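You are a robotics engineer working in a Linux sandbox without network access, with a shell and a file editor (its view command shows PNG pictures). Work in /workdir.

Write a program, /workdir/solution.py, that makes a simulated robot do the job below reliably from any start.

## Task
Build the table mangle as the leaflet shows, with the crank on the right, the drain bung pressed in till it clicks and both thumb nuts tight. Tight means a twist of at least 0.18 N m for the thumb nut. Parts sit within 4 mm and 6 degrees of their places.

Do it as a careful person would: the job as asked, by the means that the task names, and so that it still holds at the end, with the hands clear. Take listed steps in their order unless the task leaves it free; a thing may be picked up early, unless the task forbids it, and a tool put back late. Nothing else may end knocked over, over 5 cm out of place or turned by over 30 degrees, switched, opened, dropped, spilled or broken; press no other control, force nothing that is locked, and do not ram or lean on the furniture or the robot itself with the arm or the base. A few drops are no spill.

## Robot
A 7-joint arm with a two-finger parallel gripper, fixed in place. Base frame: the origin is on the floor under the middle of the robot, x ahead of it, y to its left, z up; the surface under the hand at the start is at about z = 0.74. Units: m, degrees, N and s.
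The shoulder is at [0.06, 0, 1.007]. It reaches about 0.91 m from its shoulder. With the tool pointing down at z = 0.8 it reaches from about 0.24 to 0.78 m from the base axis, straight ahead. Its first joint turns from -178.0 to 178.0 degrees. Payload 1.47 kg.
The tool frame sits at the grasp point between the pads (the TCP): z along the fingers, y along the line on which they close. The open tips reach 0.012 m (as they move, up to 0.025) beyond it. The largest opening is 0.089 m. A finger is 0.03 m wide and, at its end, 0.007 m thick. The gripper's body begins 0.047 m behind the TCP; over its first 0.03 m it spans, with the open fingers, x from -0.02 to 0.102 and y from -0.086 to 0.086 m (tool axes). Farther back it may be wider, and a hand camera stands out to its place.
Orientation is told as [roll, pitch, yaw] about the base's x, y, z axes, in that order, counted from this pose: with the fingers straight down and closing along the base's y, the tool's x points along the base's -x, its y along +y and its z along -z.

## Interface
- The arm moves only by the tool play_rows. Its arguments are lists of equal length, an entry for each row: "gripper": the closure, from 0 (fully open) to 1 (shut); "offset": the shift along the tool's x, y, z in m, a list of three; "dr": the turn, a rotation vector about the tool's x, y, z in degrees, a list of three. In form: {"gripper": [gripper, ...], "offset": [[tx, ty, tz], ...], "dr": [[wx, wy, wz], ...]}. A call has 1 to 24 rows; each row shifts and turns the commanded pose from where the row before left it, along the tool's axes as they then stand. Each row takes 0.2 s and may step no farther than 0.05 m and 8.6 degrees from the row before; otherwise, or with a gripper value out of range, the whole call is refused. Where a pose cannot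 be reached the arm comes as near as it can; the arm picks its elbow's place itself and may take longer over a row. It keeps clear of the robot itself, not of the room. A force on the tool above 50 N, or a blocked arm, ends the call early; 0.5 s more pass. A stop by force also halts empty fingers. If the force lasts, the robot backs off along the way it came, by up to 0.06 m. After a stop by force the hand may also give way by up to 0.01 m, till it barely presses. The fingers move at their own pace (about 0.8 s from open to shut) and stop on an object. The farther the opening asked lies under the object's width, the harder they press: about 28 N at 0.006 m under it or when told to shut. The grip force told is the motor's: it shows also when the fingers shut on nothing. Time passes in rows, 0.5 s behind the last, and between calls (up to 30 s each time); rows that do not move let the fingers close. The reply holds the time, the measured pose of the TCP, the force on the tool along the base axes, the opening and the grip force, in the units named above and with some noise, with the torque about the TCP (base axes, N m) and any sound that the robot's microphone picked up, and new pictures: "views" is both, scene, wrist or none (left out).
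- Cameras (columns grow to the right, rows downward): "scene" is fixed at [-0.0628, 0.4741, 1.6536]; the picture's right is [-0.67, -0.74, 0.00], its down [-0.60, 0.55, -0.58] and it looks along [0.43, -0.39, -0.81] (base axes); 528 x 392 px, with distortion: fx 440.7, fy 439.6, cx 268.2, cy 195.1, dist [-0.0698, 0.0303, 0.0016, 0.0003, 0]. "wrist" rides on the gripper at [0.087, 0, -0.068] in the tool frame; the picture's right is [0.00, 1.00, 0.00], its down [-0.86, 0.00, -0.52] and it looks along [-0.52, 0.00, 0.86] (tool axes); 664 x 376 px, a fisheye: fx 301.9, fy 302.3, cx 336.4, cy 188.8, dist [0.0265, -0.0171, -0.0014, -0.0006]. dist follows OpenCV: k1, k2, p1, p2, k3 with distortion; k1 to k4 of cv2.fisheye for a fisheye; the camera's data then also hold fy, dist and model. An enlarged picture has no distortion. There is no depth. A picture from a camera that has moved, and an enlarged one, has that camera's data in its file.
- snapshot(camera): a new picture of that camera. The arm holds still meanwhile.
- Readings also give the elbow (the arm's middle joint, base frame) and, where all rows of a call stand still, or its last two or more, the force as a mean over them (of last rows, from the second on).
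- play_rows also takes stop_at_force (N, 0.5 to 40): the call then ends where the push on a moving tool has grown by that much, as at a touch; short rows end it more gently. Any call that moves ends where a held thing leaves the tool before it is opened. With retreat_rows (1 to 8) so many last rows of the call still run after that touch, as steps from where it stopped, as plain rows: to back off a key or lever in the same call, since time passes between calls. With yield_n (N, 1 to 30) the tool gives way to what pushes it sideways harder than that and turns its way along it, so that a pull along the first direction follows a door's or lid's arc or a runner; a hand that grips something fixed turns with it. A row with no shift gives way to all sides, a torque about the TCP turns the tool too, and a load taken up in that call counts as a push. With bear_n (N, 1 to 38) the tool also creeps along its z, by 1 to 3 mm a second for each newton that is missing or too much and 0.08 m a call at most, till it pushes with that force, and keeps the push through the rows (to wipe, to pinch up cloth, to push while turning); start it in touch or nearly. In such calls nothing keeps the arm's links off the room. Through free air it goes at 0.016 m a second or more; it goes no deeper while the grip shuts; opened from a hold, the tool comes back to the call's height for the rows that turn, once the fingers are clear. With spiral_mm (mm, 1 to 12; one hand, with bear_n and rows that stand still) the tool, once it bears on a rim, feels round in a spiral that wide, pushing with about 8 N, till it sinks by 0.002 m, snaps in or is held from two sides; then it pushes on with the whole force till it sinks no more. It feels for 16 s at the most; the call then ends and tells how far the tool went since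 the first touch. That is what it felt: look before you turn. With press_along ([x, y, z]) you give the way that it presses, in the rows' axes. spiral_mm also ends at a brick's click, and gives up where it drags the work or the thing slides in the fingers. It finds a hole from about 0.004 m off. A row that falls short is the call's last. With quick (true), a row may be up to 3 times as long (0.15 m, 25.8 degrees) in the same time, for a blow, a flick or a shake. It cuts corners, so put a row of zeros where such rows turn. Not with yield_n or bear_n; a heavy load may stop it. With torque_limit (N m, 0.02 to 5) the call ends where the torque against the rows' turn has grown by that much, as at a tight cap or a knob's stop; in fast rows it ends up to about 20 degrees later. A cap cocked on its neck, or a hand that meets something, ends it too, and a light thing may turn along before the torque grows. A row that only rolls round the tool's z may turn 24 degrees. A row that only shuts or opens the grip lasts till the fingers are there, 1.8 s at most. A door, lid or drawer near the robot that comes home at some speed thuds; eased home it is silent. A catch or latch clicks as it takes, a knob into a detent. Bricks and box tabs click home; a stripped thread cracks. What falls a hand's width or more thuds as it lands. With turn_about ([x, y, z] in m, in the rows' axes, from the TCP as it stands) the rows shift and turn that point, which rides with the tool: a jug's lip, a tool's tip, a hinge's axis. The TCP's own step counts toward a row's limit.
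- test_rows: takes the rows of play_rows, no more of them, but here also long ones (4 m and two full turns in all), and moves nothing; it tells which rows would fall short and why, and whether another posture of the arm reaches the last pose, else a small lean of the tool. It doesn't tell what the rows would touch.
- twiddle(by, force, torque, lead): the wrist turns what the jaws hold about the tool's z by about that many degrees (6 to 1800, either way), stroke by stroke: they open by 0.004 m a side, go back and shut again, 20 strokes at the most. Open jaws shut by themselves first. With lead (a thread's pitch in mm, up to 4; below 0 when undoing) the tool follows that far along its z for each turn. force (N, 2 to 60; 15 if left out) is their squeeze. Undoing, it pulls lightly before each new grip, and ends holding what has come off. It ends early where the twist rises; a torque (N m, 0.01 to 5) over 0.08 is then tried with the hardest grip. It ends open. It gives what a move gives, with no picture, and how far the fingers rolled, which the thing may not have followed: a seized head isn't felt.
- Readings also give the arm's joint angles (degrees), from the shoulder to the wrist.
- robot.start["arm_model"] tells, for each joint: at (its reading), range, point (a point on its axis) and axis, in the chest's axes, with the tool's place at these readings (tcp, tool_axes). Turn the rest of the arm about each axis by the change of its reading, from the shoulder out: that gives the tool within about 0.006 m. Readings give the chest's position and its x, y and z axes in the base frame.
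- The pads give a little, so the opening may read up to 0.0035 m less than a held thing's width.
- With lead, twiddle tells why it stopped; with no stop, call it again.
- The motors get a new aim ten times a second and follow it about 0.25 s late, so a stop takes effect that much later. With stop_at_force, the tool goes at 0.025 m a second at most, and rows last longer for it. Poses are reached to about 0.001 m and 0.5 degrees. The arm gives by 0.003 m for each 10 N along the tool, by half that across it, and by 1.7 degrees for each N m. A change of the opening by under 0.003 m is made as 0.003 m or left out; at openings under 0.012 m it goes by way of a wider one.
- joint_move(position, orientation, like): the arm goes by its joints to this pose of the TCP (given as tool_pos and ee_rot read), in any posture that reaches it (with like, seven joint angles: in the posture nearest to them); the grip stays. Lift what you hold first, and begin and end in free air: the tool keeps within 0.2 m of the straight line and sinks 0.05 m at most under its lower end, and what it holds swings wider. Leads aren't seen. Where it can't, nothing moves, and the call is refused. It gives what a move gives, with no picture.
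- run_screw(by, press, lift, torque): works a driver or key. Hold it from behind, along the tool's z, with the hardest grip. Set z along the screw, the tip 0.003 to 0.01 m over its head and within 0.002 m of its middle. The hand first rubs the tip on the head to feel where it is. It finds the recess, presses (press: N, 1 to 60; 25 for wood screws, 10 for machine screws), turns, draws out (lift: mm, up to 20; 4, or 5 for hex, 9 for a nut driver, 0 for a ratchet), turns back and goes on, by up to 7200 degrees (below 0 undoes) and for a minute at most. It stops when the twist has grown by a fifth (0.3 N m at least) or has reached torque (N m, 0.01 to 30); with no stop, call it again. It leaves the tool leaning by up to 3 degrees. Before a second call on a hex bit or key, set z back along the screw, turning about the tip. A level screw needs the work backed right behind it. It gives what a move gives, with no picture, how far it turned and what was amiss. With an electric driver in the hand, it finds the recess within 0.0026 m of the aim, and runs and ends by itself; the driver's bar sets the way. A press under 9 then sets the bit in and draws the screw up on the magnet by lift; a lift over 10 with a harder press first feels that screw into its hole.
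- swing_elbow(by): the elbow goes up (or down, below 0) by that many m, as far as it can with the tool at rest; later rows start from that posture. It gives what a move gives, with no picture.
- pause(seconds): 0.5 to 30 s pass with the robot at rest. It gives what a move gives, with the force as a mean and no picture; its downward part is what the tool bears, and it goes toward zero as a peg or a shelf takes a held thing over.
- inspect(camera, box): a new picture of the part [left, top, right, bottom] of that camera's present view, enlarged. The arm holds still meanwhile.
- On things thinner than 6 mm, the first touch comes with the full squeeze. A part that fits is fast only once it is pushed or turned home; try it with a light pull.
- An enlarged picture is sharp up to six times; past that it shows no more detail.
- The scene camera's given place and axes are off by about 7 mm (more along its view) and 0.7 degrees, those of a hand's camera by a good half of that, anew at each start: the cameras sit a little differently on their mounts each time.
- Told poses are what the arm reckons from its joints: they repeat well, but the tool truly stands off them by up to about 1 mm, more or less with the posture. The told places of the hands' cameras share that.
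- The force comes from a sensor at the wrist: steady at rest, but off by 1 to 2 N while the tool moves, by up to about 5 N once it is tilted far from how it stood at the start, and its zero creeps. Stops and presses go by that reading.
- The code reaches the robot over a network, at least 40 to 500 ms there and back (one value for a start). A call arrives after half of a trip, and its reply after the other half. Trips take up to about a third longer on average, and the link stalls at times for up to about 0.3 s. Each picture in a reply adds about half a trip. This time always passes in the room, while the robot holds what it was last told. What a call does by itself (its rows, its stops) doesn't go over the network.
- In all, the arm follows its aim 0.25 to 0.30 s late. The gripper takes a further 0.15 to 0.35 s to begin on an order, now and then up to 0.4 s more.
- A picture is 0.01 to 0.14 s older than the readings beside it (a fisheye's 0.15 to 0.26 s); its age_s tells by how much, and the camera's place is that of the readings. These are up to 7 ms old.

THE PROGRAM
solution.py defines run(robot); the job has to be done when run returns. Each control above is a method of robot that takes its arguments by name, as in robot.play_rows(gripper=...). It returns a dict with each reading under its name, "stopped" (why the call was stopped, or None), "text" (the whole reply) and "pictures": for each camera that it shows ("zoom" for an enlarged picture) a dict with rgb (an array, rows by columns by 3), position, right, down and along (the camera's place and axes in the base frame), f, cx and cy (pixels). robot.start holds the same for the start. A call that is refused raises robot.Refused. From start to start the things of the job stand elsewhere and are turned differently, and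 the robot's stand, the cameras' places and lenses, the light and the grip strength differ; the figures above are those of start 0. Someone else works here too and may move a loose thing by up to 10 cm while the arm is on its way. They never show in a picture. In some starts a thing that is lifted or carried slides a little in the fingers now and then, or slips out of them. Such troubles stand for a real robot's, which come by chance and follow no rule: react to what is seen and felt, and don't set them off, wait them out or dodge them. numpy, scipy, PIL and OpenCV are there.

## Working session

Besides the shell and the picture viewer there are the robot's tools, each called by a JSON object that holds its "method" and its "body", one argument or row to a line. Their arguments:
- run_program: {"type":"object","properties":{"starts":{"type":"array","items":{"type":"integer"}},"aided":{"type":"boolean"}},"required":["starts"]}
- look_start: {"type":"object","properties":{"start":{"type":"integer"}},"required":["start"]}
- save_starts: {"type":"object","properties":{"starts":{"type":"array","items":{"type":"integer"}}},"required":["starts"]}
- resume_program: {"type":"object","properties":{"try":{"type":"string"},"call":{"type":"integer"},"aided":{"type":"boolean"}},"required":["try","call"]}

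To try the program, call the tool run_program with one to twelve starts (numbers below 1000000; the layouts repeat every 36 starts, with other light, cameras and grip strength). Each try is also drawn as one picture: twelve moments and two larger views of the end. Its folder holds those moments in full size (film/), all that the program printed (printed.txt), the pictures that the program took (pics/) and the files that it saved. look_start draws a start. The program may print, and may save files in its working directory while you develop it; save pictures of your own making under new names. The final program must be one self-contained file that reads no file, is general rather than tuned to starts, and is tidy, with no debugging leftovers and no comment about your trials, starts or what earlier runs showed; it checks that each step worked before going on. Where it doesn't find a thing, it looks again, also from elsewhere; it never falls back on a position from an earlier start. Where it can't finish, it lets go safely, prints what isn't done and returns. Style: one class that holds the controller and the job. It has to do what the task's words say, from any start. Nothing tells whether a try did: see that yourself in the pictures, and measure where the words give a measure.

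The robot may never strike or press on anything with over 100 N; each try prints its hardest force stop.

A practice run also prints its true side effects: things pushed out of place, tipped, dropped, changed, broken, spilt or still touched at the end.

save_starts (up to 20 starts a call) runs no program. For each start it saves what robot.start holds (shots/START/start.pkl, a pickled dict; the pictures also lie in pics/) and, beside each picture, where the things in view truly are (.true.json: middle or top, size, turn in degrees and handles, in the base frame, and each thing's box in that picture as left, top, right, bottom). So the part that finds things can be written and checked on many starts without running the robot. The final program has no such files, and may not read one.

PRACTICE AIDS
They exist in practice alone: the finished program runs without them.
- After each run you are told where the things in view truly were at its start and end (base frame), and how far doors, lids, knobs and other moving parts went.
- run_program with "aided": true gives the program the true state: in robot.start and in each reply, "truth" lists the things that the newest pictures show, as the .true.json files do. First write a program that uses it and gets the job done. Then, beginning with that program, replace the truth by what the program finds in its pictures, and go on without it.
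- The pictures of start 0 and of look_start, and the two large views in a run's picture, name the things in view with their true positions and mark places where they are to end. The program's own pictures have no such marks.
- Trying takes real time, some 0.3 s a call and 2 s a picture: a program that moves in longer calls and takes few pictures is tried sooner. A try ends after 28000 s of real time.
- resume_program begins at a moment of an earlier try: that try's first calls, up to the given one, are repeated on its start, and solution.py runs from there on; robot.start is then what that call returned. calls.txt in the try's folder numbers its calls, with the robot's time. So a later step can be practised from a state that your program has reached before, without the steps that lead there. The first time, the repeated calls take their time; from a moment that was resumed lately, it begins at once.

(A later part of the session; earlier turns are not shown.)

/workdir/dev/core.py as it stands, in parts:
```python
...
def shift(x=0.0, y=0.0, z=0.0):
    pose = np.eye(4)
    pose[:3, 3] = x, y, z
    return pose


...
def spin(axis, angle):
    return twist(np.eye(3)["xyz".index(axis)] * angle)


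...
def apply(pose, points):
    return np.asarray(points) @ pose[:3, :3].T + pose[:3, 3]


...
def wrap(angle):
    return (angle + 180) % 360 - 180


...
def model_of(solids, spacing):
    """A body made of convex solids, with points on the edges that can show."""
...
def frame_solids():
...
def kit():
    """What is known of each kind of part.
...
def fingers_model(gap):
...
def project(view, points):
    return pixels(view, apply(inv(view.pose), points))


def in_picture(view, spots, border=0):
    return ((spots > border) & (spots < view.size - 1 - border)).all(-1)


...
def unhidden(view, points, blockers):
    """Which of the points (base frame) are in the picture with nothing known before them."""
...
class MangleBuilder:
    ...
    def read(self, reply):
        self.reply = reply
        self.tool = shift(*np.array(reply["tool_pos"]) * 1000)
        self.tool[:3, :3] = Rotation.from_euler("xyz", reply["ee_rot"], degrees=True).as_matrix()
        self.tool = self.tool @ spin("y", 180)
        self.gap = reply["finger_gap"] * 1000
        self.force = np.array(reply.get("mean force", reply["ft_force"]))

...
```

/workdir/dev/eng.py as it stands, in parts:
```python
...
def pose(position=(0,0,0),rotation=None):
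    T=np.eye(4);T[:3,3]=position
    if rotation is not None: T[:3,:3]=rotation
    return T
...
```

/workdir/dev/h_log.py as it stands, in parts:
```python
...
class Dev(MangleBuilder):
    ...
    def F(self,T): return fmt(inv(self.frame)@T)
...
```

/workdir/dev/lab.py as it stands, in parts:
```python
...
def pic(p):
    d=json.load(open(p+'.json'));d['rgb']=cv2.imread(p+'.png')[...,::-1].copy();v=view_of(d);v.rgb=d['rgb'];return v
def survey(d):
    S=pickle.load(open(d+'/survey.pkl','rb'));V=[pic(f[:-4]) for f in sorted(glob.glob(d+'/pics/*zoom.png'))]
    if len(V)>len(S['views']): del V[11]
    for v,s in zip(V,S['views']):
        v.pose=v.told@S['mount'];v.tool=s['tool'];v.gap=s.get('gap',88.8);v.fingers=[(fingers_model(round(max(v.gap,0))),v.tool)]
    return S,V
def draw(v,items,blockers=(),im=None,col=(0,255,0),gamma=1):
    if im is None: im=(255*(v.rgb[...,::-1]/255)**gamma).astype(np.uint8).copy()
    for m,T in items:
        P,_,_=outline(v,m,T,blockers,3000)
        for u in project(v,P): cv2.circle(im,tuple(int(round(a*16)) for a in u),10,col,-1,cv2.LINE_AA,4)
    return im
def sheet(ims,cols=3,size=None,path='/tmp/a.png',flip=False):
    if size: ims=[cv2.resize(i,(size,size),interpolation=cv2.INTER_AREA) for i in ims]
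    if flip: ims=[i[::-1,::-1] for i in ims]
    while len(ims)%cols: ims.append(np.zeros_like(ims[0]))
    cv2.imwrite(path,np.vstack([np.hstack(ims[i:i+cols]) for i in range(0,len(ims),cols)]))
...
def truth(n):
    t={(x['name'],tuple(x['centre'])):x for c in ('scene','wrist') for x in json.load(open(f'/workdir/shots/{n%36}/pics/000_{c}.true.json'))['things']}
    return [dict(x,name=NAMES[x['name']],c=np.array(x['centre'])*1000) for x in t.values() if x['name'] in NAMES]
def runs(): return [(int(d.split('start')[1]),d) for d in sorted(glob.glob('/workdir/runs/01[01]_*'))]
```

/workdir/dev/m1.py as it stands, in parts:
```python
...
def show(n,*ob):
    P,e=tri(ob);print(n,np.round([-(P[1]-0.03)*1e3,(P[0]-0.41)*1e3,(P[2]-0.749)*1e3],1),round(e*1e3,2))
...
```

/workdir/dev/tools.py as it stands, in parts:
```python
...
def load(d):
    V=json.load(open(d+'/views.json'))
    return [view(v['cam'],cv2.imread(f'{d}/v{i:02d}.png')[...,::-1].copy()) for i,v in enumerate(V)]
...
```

```bash
cd /workdir && head -60 runs/013_start0/printed.txt | cut -c1-220
```

```text
   23 frame [411.2 29.0 749.0 | 0.0 0.0 -90.0] mount [3.0 -0.0 -1.2 | -0.6 -0.1 0.6]
   36   stock False 14 missing [] 22.8s
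   36 == 0 the drip pan call 18 real 60
   63   plan cost 3.2 lift 0.0 take [-290.2 -79.6 -0.4 | 0.5 -0.8 179.9] grip [-26.0 0.0 19.5 | 180.0 0.0 0.0] 0.2s
   78    sink 18.4 left 0.0 F [ 0.2 -0.2  0. ] 
   81   picked pic 10 moved [-0.3 0.3 -0.1 | 0.6 0.3 0.1] gap 85.9 F [ 0.1  0.1 -1.7] J [35, 5, 12, 143, -1, 32, -42]
   90    hold pic 11 0.82 621 [ 0.3 -0.4 -0.8] [-0.1  0.  -0.1]
   90    frame 0.00 0 [-0.0 0.0 0.0 | 0.0 0.0 -0.0]
  108    sink 163.7 left 3.7 F [ 0.2 -0.1 -0.2] [0.5 1.0 14.1 | 0.3 0.0 -0.3]
  111 == 1 the drain bung call 45 real 143
  116   plan None 0.0s
  116   move aside [-74.5 -120.0 8.5 | -29.5 86.5 29.5] -> [-370.3 -57.9 8.5 | -29.5 86.5 29.5] grip [-21.0 0.0 13.0 | -0.0 90.0 0.0] 4.3s
  132    sink 16.2 left 0.0 F [-0.1 -0.2 -0.1] 
  136   picked pic 13 moved [-0.2 1.3 0.1 | 0.2 0.0 -0.0] gap 16.8 F [ 0.1  0.1 -0.4] J [50, -29, -35, 170, -26, 38, -88]
  140    hold pic 14 0.43 235 [-0.3  0.1 -0.3] [0.  0.5 0.3]
  147    sink 9.0 left 3.9 F [ 0.1 -0.1  0.1] [-370.8 -57.5 8.9 | -29.5 86.3 29.4]
  154   plan None 0.0s
  154   move aside [-370.3 -57.9 8.5 | -29.5 86.5 29.5] -> [-370.3 -57.9 8.5 | -29.5 86.5 29.5] grip [-21.0 -0.0 13.0 | -0.0 90.0 0.0] 3.8s
  166    sink 16.9 left 0.0 F [-0.1  0.5 -0.1] 
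  169   picked pic 16 moved [-0.4 0.3 0.0 | -0.3 0.0 0.0] gap 16.8 F [ 0.1  0.  -0.2] J [68, 18, -16, 123, 8, 40, -82]
  171    hold pic 17 0.47 231 [-2.3 -0.5  2.6] [ 0.  -5.5 -0. ]
  177    sink 9.0 left 2.2 F [0.4 0.2 0.3] [-370.1 -57.6 6.9 | -29.5 86.2 29.3]
  184   plan None 0.0s
  184   move aside [-370.3 -57.9 8.5 | -29.5 86.5 29.5] -> [-370.3 -57.9 8.5 | -29.5 86.5 29.5] grip [-21.0 0.0 13.0 | -0.0 90.0 0.0] 3.9s
  194    settle [-0.6  0.4  0.2] 2
  196    sink 16.3 left 0.0 F [-0.1  0.7 -0.2] 
  199   picked pic 19 moved [-0.6 0.1 -2.6 | -0.2 0.0 0.0] gap 16.8 F [-0.1  0.4 -0.3] J [65, 18, -13, 123, 6, 40, -80]
  201    hold pic 20 0.42 226 [-1.4 -0.4  1.2] [ 0.  -1.7 -0.2]
  205    sink 9.0 left 2.3 F [-0.4  0.5  0.4] [-370.4 -58.0 8.2 | -29.4 86.4 29.2]
  213   plan None 0.0s
  213   move aside [-370.3 -57.9 8.5 | -29.5 86.5 29.5] -> [-370.3 -57.9 8.5 | -29.5 86.5 29.5] grip [-21.0 0.0 13.0 | -0.0 90.0 0.0] 4.4s
  225    sink 16.2 left 0.0 F [-0.3  0.6  0. ] 
  229   picked pic 22 moved [-0.4 0.4 -1.6 | 0.4 0.0 -0.0] gap 16.8 F [-0.1  0.3  0.1] J [62, 18, -10, 123, 5, 40, -78]
  230    hold pic 23 0.44 268 [-0.2  0.   0.1] [0.  0.7 0.1]
  233    settle [-0.2 -0.6 -0.3] 3
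  236    sink 9.0 left 3.1 F [-0.4  0.   0.6] [-371.3 -57.5 8.9 | -29.5 86.3 29.7]
  244   plan None 0.0s
  244   move aside [-370.3 -57.9 8.5 | -29.5 86.5 29.5] -> [-370.3 -57.9 8.5 | -29.5 86.5 29.5] grip [-21.0 0.0 13.0 | -0.0 90.0 0.0] 4.3s
  262    sink 16.2 left 0.0 F [-0.2  0.5  0.4] 
  266   picked pic 25 moved [-0.5 1.0 -0.7 | -0.4 0.0 0.0] gap 16.8 F [ 0.1  0.3 -0.3] J [64, 18, -12, 123, 6, 40, -80]
  267    hold pic 26 0.43 263 [-0.7 -0.2  0.4] [0.  0.7 0. ]
  271    sink 9.0 left 3.4 F [-0.1  0.5  0. ] [-370.9 -57.7 8.7 | -29.4 86.5 29.5]
  279   plan None 0.0s
  279   move aside [-370.3 -57.9 8.5 | -29.5 86.5 29.5] -> [-370.3 -57.9 8.5 | -29.5 86.5 29.5] grip [-21.0 0.0 13.0 | -0.0 90.0 0.0] 3.9s
  290    settle [ 0.6 -0.5 -0. ] 3
  292    sink 16.5 left 0.0 F [-0.3  0.7  0. ] 
  296   picked pic 28 moved [-0.4 0.8 -1.2 | 0.1 0.0 -0.0] gap 16.3 F [0.  0.4 0. ] J [63, 18, -11, 123, 5, 40, -79]
  298    hold pic 29 0.41 193 [ 0.9 -0.  -1. ] [ 0.   1.7 -0.1]
  299    settle [-0.2 -0.9  0. ] 2
  302    sink 9.0 left 4.7 F [0.2 0.5 0.7] [-371.1 -57.5 10.2 | -29.3 86.5 29.6]
  305 TROUBLE the bung could not be taken
  309   plan None 0.0s
  309   move aside [-370.3 -57.9 8.5 | -29.5 86.5 29.5] -> [-370.3 -57.9 8.5 | -29.5 86.5 29.5] grip [-21.0 0.0 13.0 | -0.0 90.0 0.0] 4.0s
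  321    sink 16.8 left 0.0 F [0.2 0.3 0.3] 
  324   picked pic 31 moved [-0.4 0.9 0.9 | 0.1 0.0 -0.0] gap 16.8 F [-0.1  0.1 -0.1] J [61, 18, -9, 123, 4, 40, -78]
  326    hold pic 32 0.41 267 [-0.2  0.   0. ] [0.  0.2 0.2]
  330    sink 9.0 left 3.4 F [0.2 0.2 0.2] [-370.8 -57.3 9.0 | -29.6 86.6 29.4]
  337   plan None 0.0s
  337   move aside [-370.3 -57.9 8.5 | -29.5 86.5 29.5] -> [-370.3 -57.9 8.5 | -29.5 86.5 29.5] grip [-21.0 0.0 13.0 | -0.0 90.0 0.0] 3.6s
  350    sink 16.6 left 0.0 F [0.1 0.3 0.1] 
```

View /workdir/runs/013_start0/film.png

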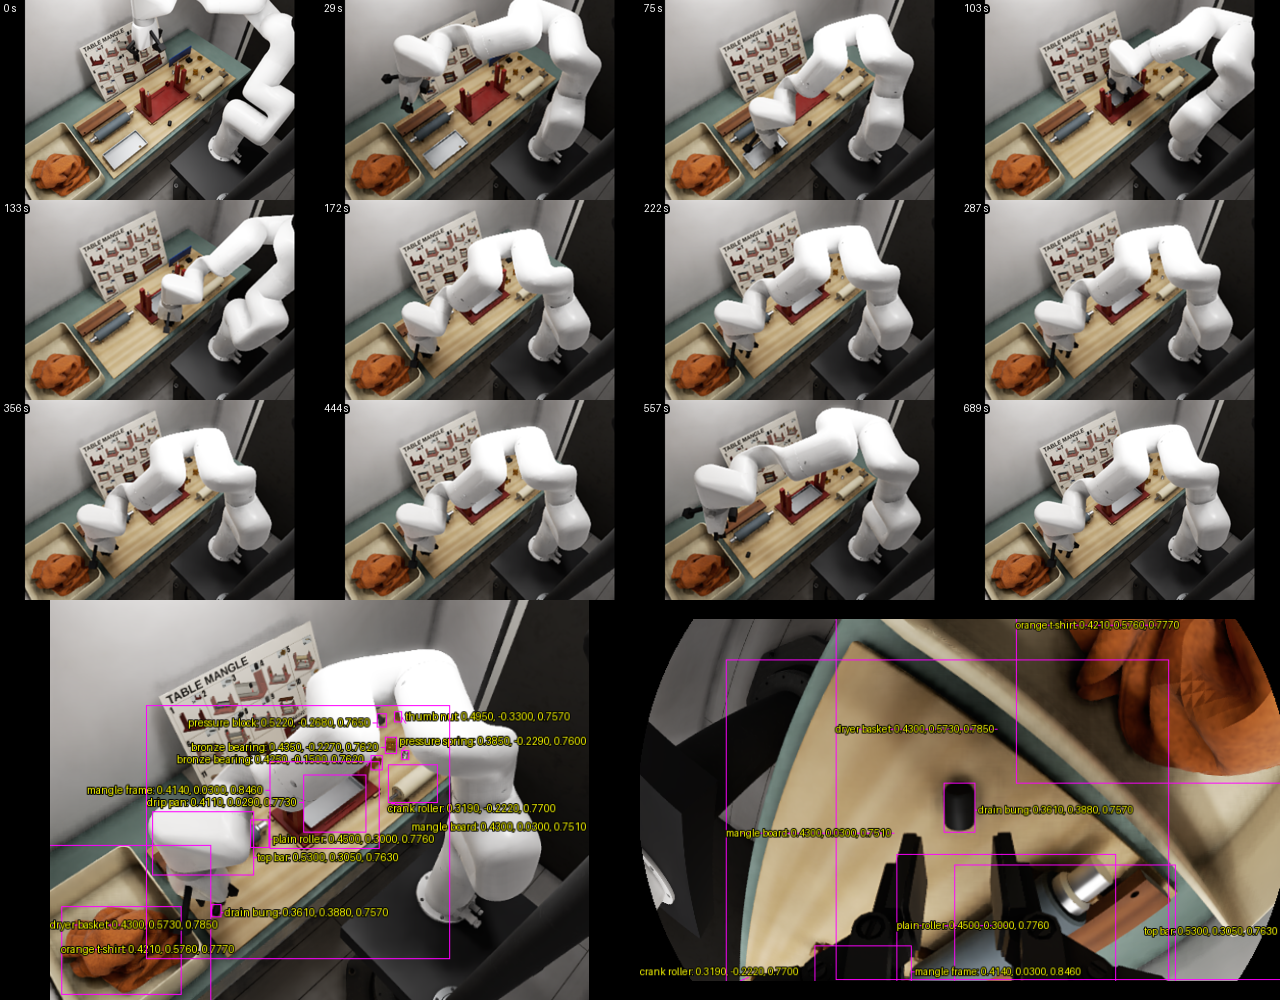

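```bash
cd /workdir && cat >> dev/lab.py <<'E'
def shots(d):
    d=glob.glob('/workdir/runs/%03d_*'%d)[0] if isinstance(d,int) else glob.glob('/workdir/runs/'+d)[0]
    S=pickle.load(open(d+'/shots.pkl','rb'));F=sorted(glob.glob(d+'/pics/*zoom.png'),key=lambda f:int(os.path.basename(f).split('_')[0]));F=F[len(F)-len(S):];V={}
    for s,f in zip(S,F):
        v=pic(f[:-4]);v.pose=s['pose'];v.s=s;v.tool=s['tool'];v.fingers=[(fingers_model(round(max(s['gap'],0))),v.tool)];V[s['n']]=v
    return V
_K={}
def K():
    if not _K: _K.update(kit()); _K['frame']=model_of(frame_solids(),2)
    return _K
def over(v,gamma=0.8,lines=True):
    s=v.s;k=K();items=[(k['frame'],s['frame'])]+[(k[n].model,p) for n,p,_ in s['parts']]
    held=[(k[s['held'][0]].model,s['tool']@s['held'][1])] if s['held'] else []
    im=draw(v,[],gamma=gamma)
    if lines:
        for i,it in enumerate(items+held): im=draw(v,[it],[o for j,o in enumerate(items+held) if j!=i],im,(0,255,0) if i<len(items) else (0,255,255))
    cv2.putText(im,str(s['n']),(5,22),0,0.8,(255,0,255),2);return im
E
cat > dev/show.py <<'E'
# usage: show.py RUN n1,n2,... [cols] [size] [gamma]; a number with r after it is shown raw
exec(open('/workdir/dev/lab.py').read())
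a=sys.argv;V=shots(int(a[1]) if a[1].isdigit() else a[1])
sheet([over(V[int(n.rstrip('r'))],float(a[5]) if len(a)>5 else 0.8,not n.endswith('r')) for n in a[2].split(',')],int(a[3]) if len(a)>3 else 3,int(a[4]) if len(a)>4 else 500)
E
python3 dev/show.py 13 9r,10r,11r,13r,14r,16 3 500 0.6
```

```text
(no output)
```

View /tmp/a.png

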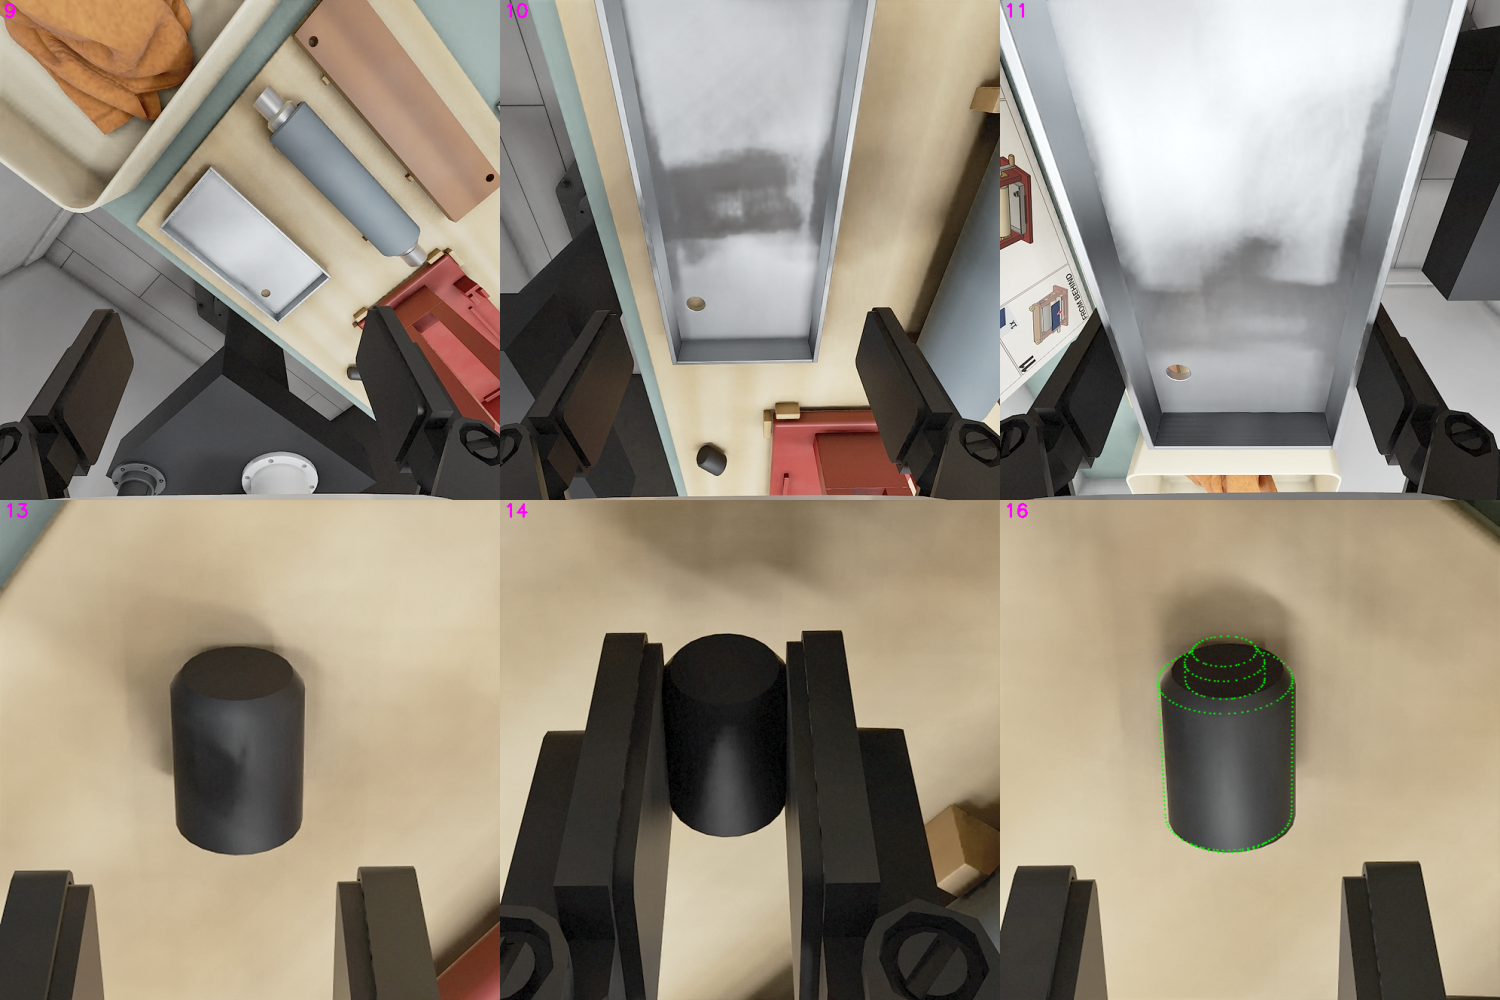

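```bash
cd /workdir && cat > /tmp/b.py <<'E'
exec(open('/workdir/dev/lab.py').read())
ims=[]
for n,d in runs():
    S,V=survey(d); b=[t for t in truth(n) if t['name']=='bung']
    if not b: continue
    c=b[0]['c']; print(n,b[0]['size'],b[0].get('turn'),c, {k:v for k,v in b[0].items() if k not in('c','size','centre','name')})
    k=0
    for v in V:
        u=project(v,c)
        if in_picture(v,u,25) and unhidden(v,c[None],[]).all() and k<8:
            r=int(22*v.focal[0]/norm(v.pose[:3,3]-c));
            im=cv2.getRectSubPix((255*(v.rgb[...,::-1]/255)**0.55).astype(np.uint8),(2*r,2*r),tuple(map(float,u)))
            ims.append(cv2.resize(im,(170,170),interpolation=cv2.INTER_CUBIC));k+=1
    while k<8: ims.append(np.zeros((170,170,3),np.uint8));k+=1
sheet(ims,8)
E
python3 /tmp/b.py
```

```text
16 [0.017, 0.017, 0.026] None [241.  51. 757.] {'yaw': 120.0, 'tilt': 90, 'foot_top_z': [0.747, 0.767], 'box': [558, 36, 572, 57]}
32 [0.017, 0.017, 0.026] None [448.  13. 757.] {'yaw': 161.0, 'tilt': 90, 'foot_top_z': [0.747, 0.767], 'box': [354, 116, 374, 130]}
10 [0.017, 0.017, 0.026] None [287. 236. 757.] {'yaw': 70.0, 'tilt': 90, 'foot_top_z': [0.747, 0.767], 'box': [560, 51, 579, 73]}
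11 [0.017, 0.017, 0.026] None [ 354. -219.  762.] {'yaw': -135.0, 'tilt': 0, 'foot_top_z': [0.749, 0.774], 'box': [226, 25, 244, 39]}
28 [0.017, 0.017, 0.026] None [441. 133. 757.] {'yaw': 69.0, 'tilt': 90, 'foot_top_z': [0.747, 0.767], 'box': [365, 81, 386, 104]}
3 [0.017, 0.017, 0.026] None [104. 345. 757.] {'yaw': 91.0, 'tilt': 90, 'foot_top_z': [0.747, 0.767], 'box': [280, -91, 297, -71]}
33 [0.017, 0.017, 0.026] None [308.   9. 757.] {'yaw': 176.0, 'tilt': 90, 'foot_top_z': [0.747, 0.767], 'box': [153, 13, 177, 33]}
8 [0.017, 0.017, 0.026] None [254. 318. 762.] {'yaw': -45.0, 'tilt': 0, 'foot_top_z': [0.749, 0.774], 'box': [377, -26, 396, -8]}
9 [0.017, 0.017, 0.026] None [205. 340. 757.] {'yaw': -125.0, 'tilt': 90, 'foot_top_z': [0.747, 0.767], 'box': [346, -30, 366, -10]}
```

View /tmp/a.png

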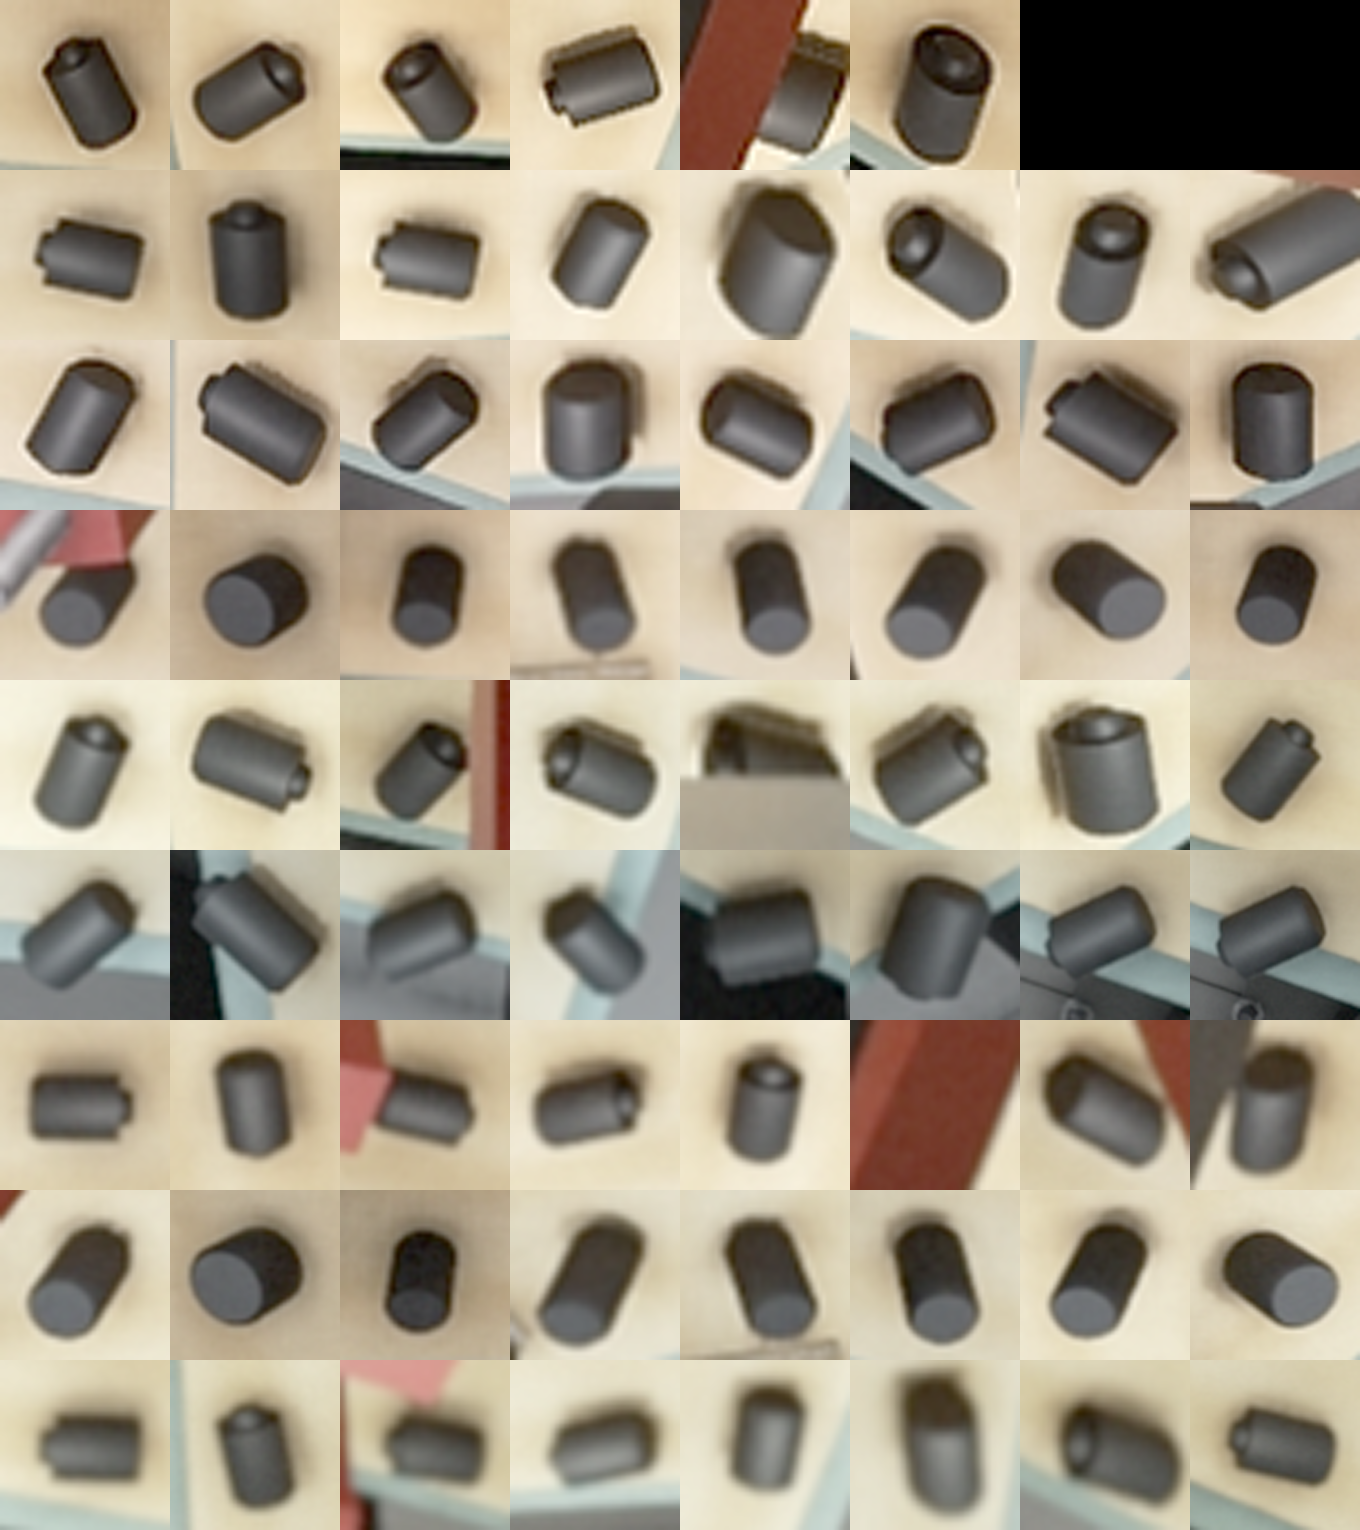

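```bash
cd /workdir && cat > /tmp/c.py <<'E'
exec(open('/workdir/dev/lab.py').read())
import collections
A=collections.defaultdict(list)
for n in range(36):
    T={(x['name'],tuple(x['centre'])):x for c in ('scene','wrist') for x in json.load(open(f'/workdir/shots/{n}/pics/000_{c}.true.json'))['things']}
    f=[x for x in T.values() if x['name']=='mangle frame']
    if not f: continue
    f=f[0];F=shift(f['centre'][0]*1000,f['centre'][1]*1000,749)@spin('z',f['yaw'])@shift(y=-4)
    for x in T.values():
        A[x['name']].append([n,*apply(inv(F),np.array(x['centre'])*1000),*(np.array(x.get('size',[0,0,0]))*1000),wrap(x.get('yaw',0)-f['yaw']),x.get('tilt',0)])
np.set_printoptions(suppress=True,precision=0,linewidth=200)
for k,v in A.items():
    v=np.array(v);print(k,len(v),'min',v[:,1:].min(0),'max',v[:,1:].max(0))
print(np.array(A['drain bung'])[:,[0,1,2,7,8]].T)
print(np.array(A['drip pan'])[:,[0,7]].T)
E
python3 /tmp/c.py
```

```text
drip pan 30 min [-321. -100.   10.  176.   86.   20. -178.    0.] max [-257.  -46.   10.  176.   86.   20.  176.    0.]
crank roller 30 min [251. -91.  22.  74.  44. 287.  90.  90.] max [252. -91.  22.  74.  44. 287.  90.  90.]
plain roller 30 min [-271.   39.   27.   44.   44.  228.   83.   90.] max [-269.   41.   27.   44.   44.  228.   90.   90.]
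bronze bearing 60 min [ 146.  -20.   13.   25.   31.   26. -177.    0.] max [356. 134.  13.  25.  31.  26. 178.   0.]
pressure block 60 min [ 212.  -20.   16.   25.   31.   33. -170.    0.] max [369. 125.  16.  25.  31.  33. 175.   0.]
pressure spring 58 min [ 149.  -27.   11.   16.   16.   22. -175.    0.] max [389. 172.  11.  16.  16.  22. 167.   0.]
top bar 30 min [-290.  119.    6.  240.   56.   12. -180.    0.] max [ 18. 140.  14. 240.  56.  12. 179.   4.]
splash guard 30 min [269. 155.  30. 170.   5.  60.   0.   0.] max [270. 155.  30. 170.   5.  60.   0.   0.]
thumb nut 60 min [ 231.  -17.    8.   30.   30.   16. -175.    0.] max [367. 122.   8.  30.  30.  16. 179.   0.]
drain bung 30 min [-165. -142.    8.   17.   17.   26. -150.    0.] max [ -16. -102.   13.   17.   17.   26.  174.   90.]
mangle leaflet 4 min [ -1. 265. 134. 420. 145. 287.   0.   0.] max [  0. 265. 134. 420. 145. 287.   0.   0.]
mangle frame 30 min [ -0.   4.  97. 250. 128. 195.   0.   0.] max [  0.   4.  97. 250. 128. 195.   0.   0.]
mangle board 23 min [ -1.  20.   2. 800. 330.  23.   0.   0.] max [  1.  20.   2. 800. 330.  23.   0.   0.]
[[   0.    1.    2.    3.    5.    6.    7.    8.    9.   10.   13.   14.   15.   18.   19.   20.   21.   22.   23.   24.   25.   27.   28.   29.   30.   31.   32.   33.   34.   35.]
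 [ -62.  -21.  -18. -141.  -94. -135.  -81. -165.  -16. -156. -112.  -32.  -69. -127. -149.  -70.  -89.  -32.  -19. -151. -124. -105. -103.  -83. -113.  -53.  -83.  -29. -110.  -42.]
 [-110. -135. -131. -142. -117. -125. -105. -106. -125. -123. -130. -121. -128. -105. -118. -106. -139. -110. -112. -142. -118. -121. -119. -113. -130. -121. -112. -102. -104. -115.]
 [ 140. -144.  -81.  136. -150.  -79. -147.    0.  -80.  160. -133.  -96.  159. -126.  174. -133.  164.  -76.  -76.  161.  153. -113.  159.  -75.  -60.  -97. -109.  -94.  164.  -96.]
 [  90.   90.   90.   90.   90.   90.   90.    0.   90.   90.   90.   90.   90.   90.   90.   90.   90.   90.   90.   90.   90.   90.   90.   90.   90.   90.   90.   90.   90.   90.]]
[[   0.    1.    2.    3.    5.    6.    7.    8.    9.   10.   13.   14.   15.   18.   19.   20.   21.   22.   23.   24.   25.   27.   28.   29.   30.   31.   32.   33.   34.   35.]
 [   0.    0.    0.  173.    0.   -1.    0.    0.    0.   16.    0.    0.    0.    0.  175.    0.   11.    0.    0. -178.    0.    0.    0.    0.    0.  176.    0.   -2.    0.    0.]]
```

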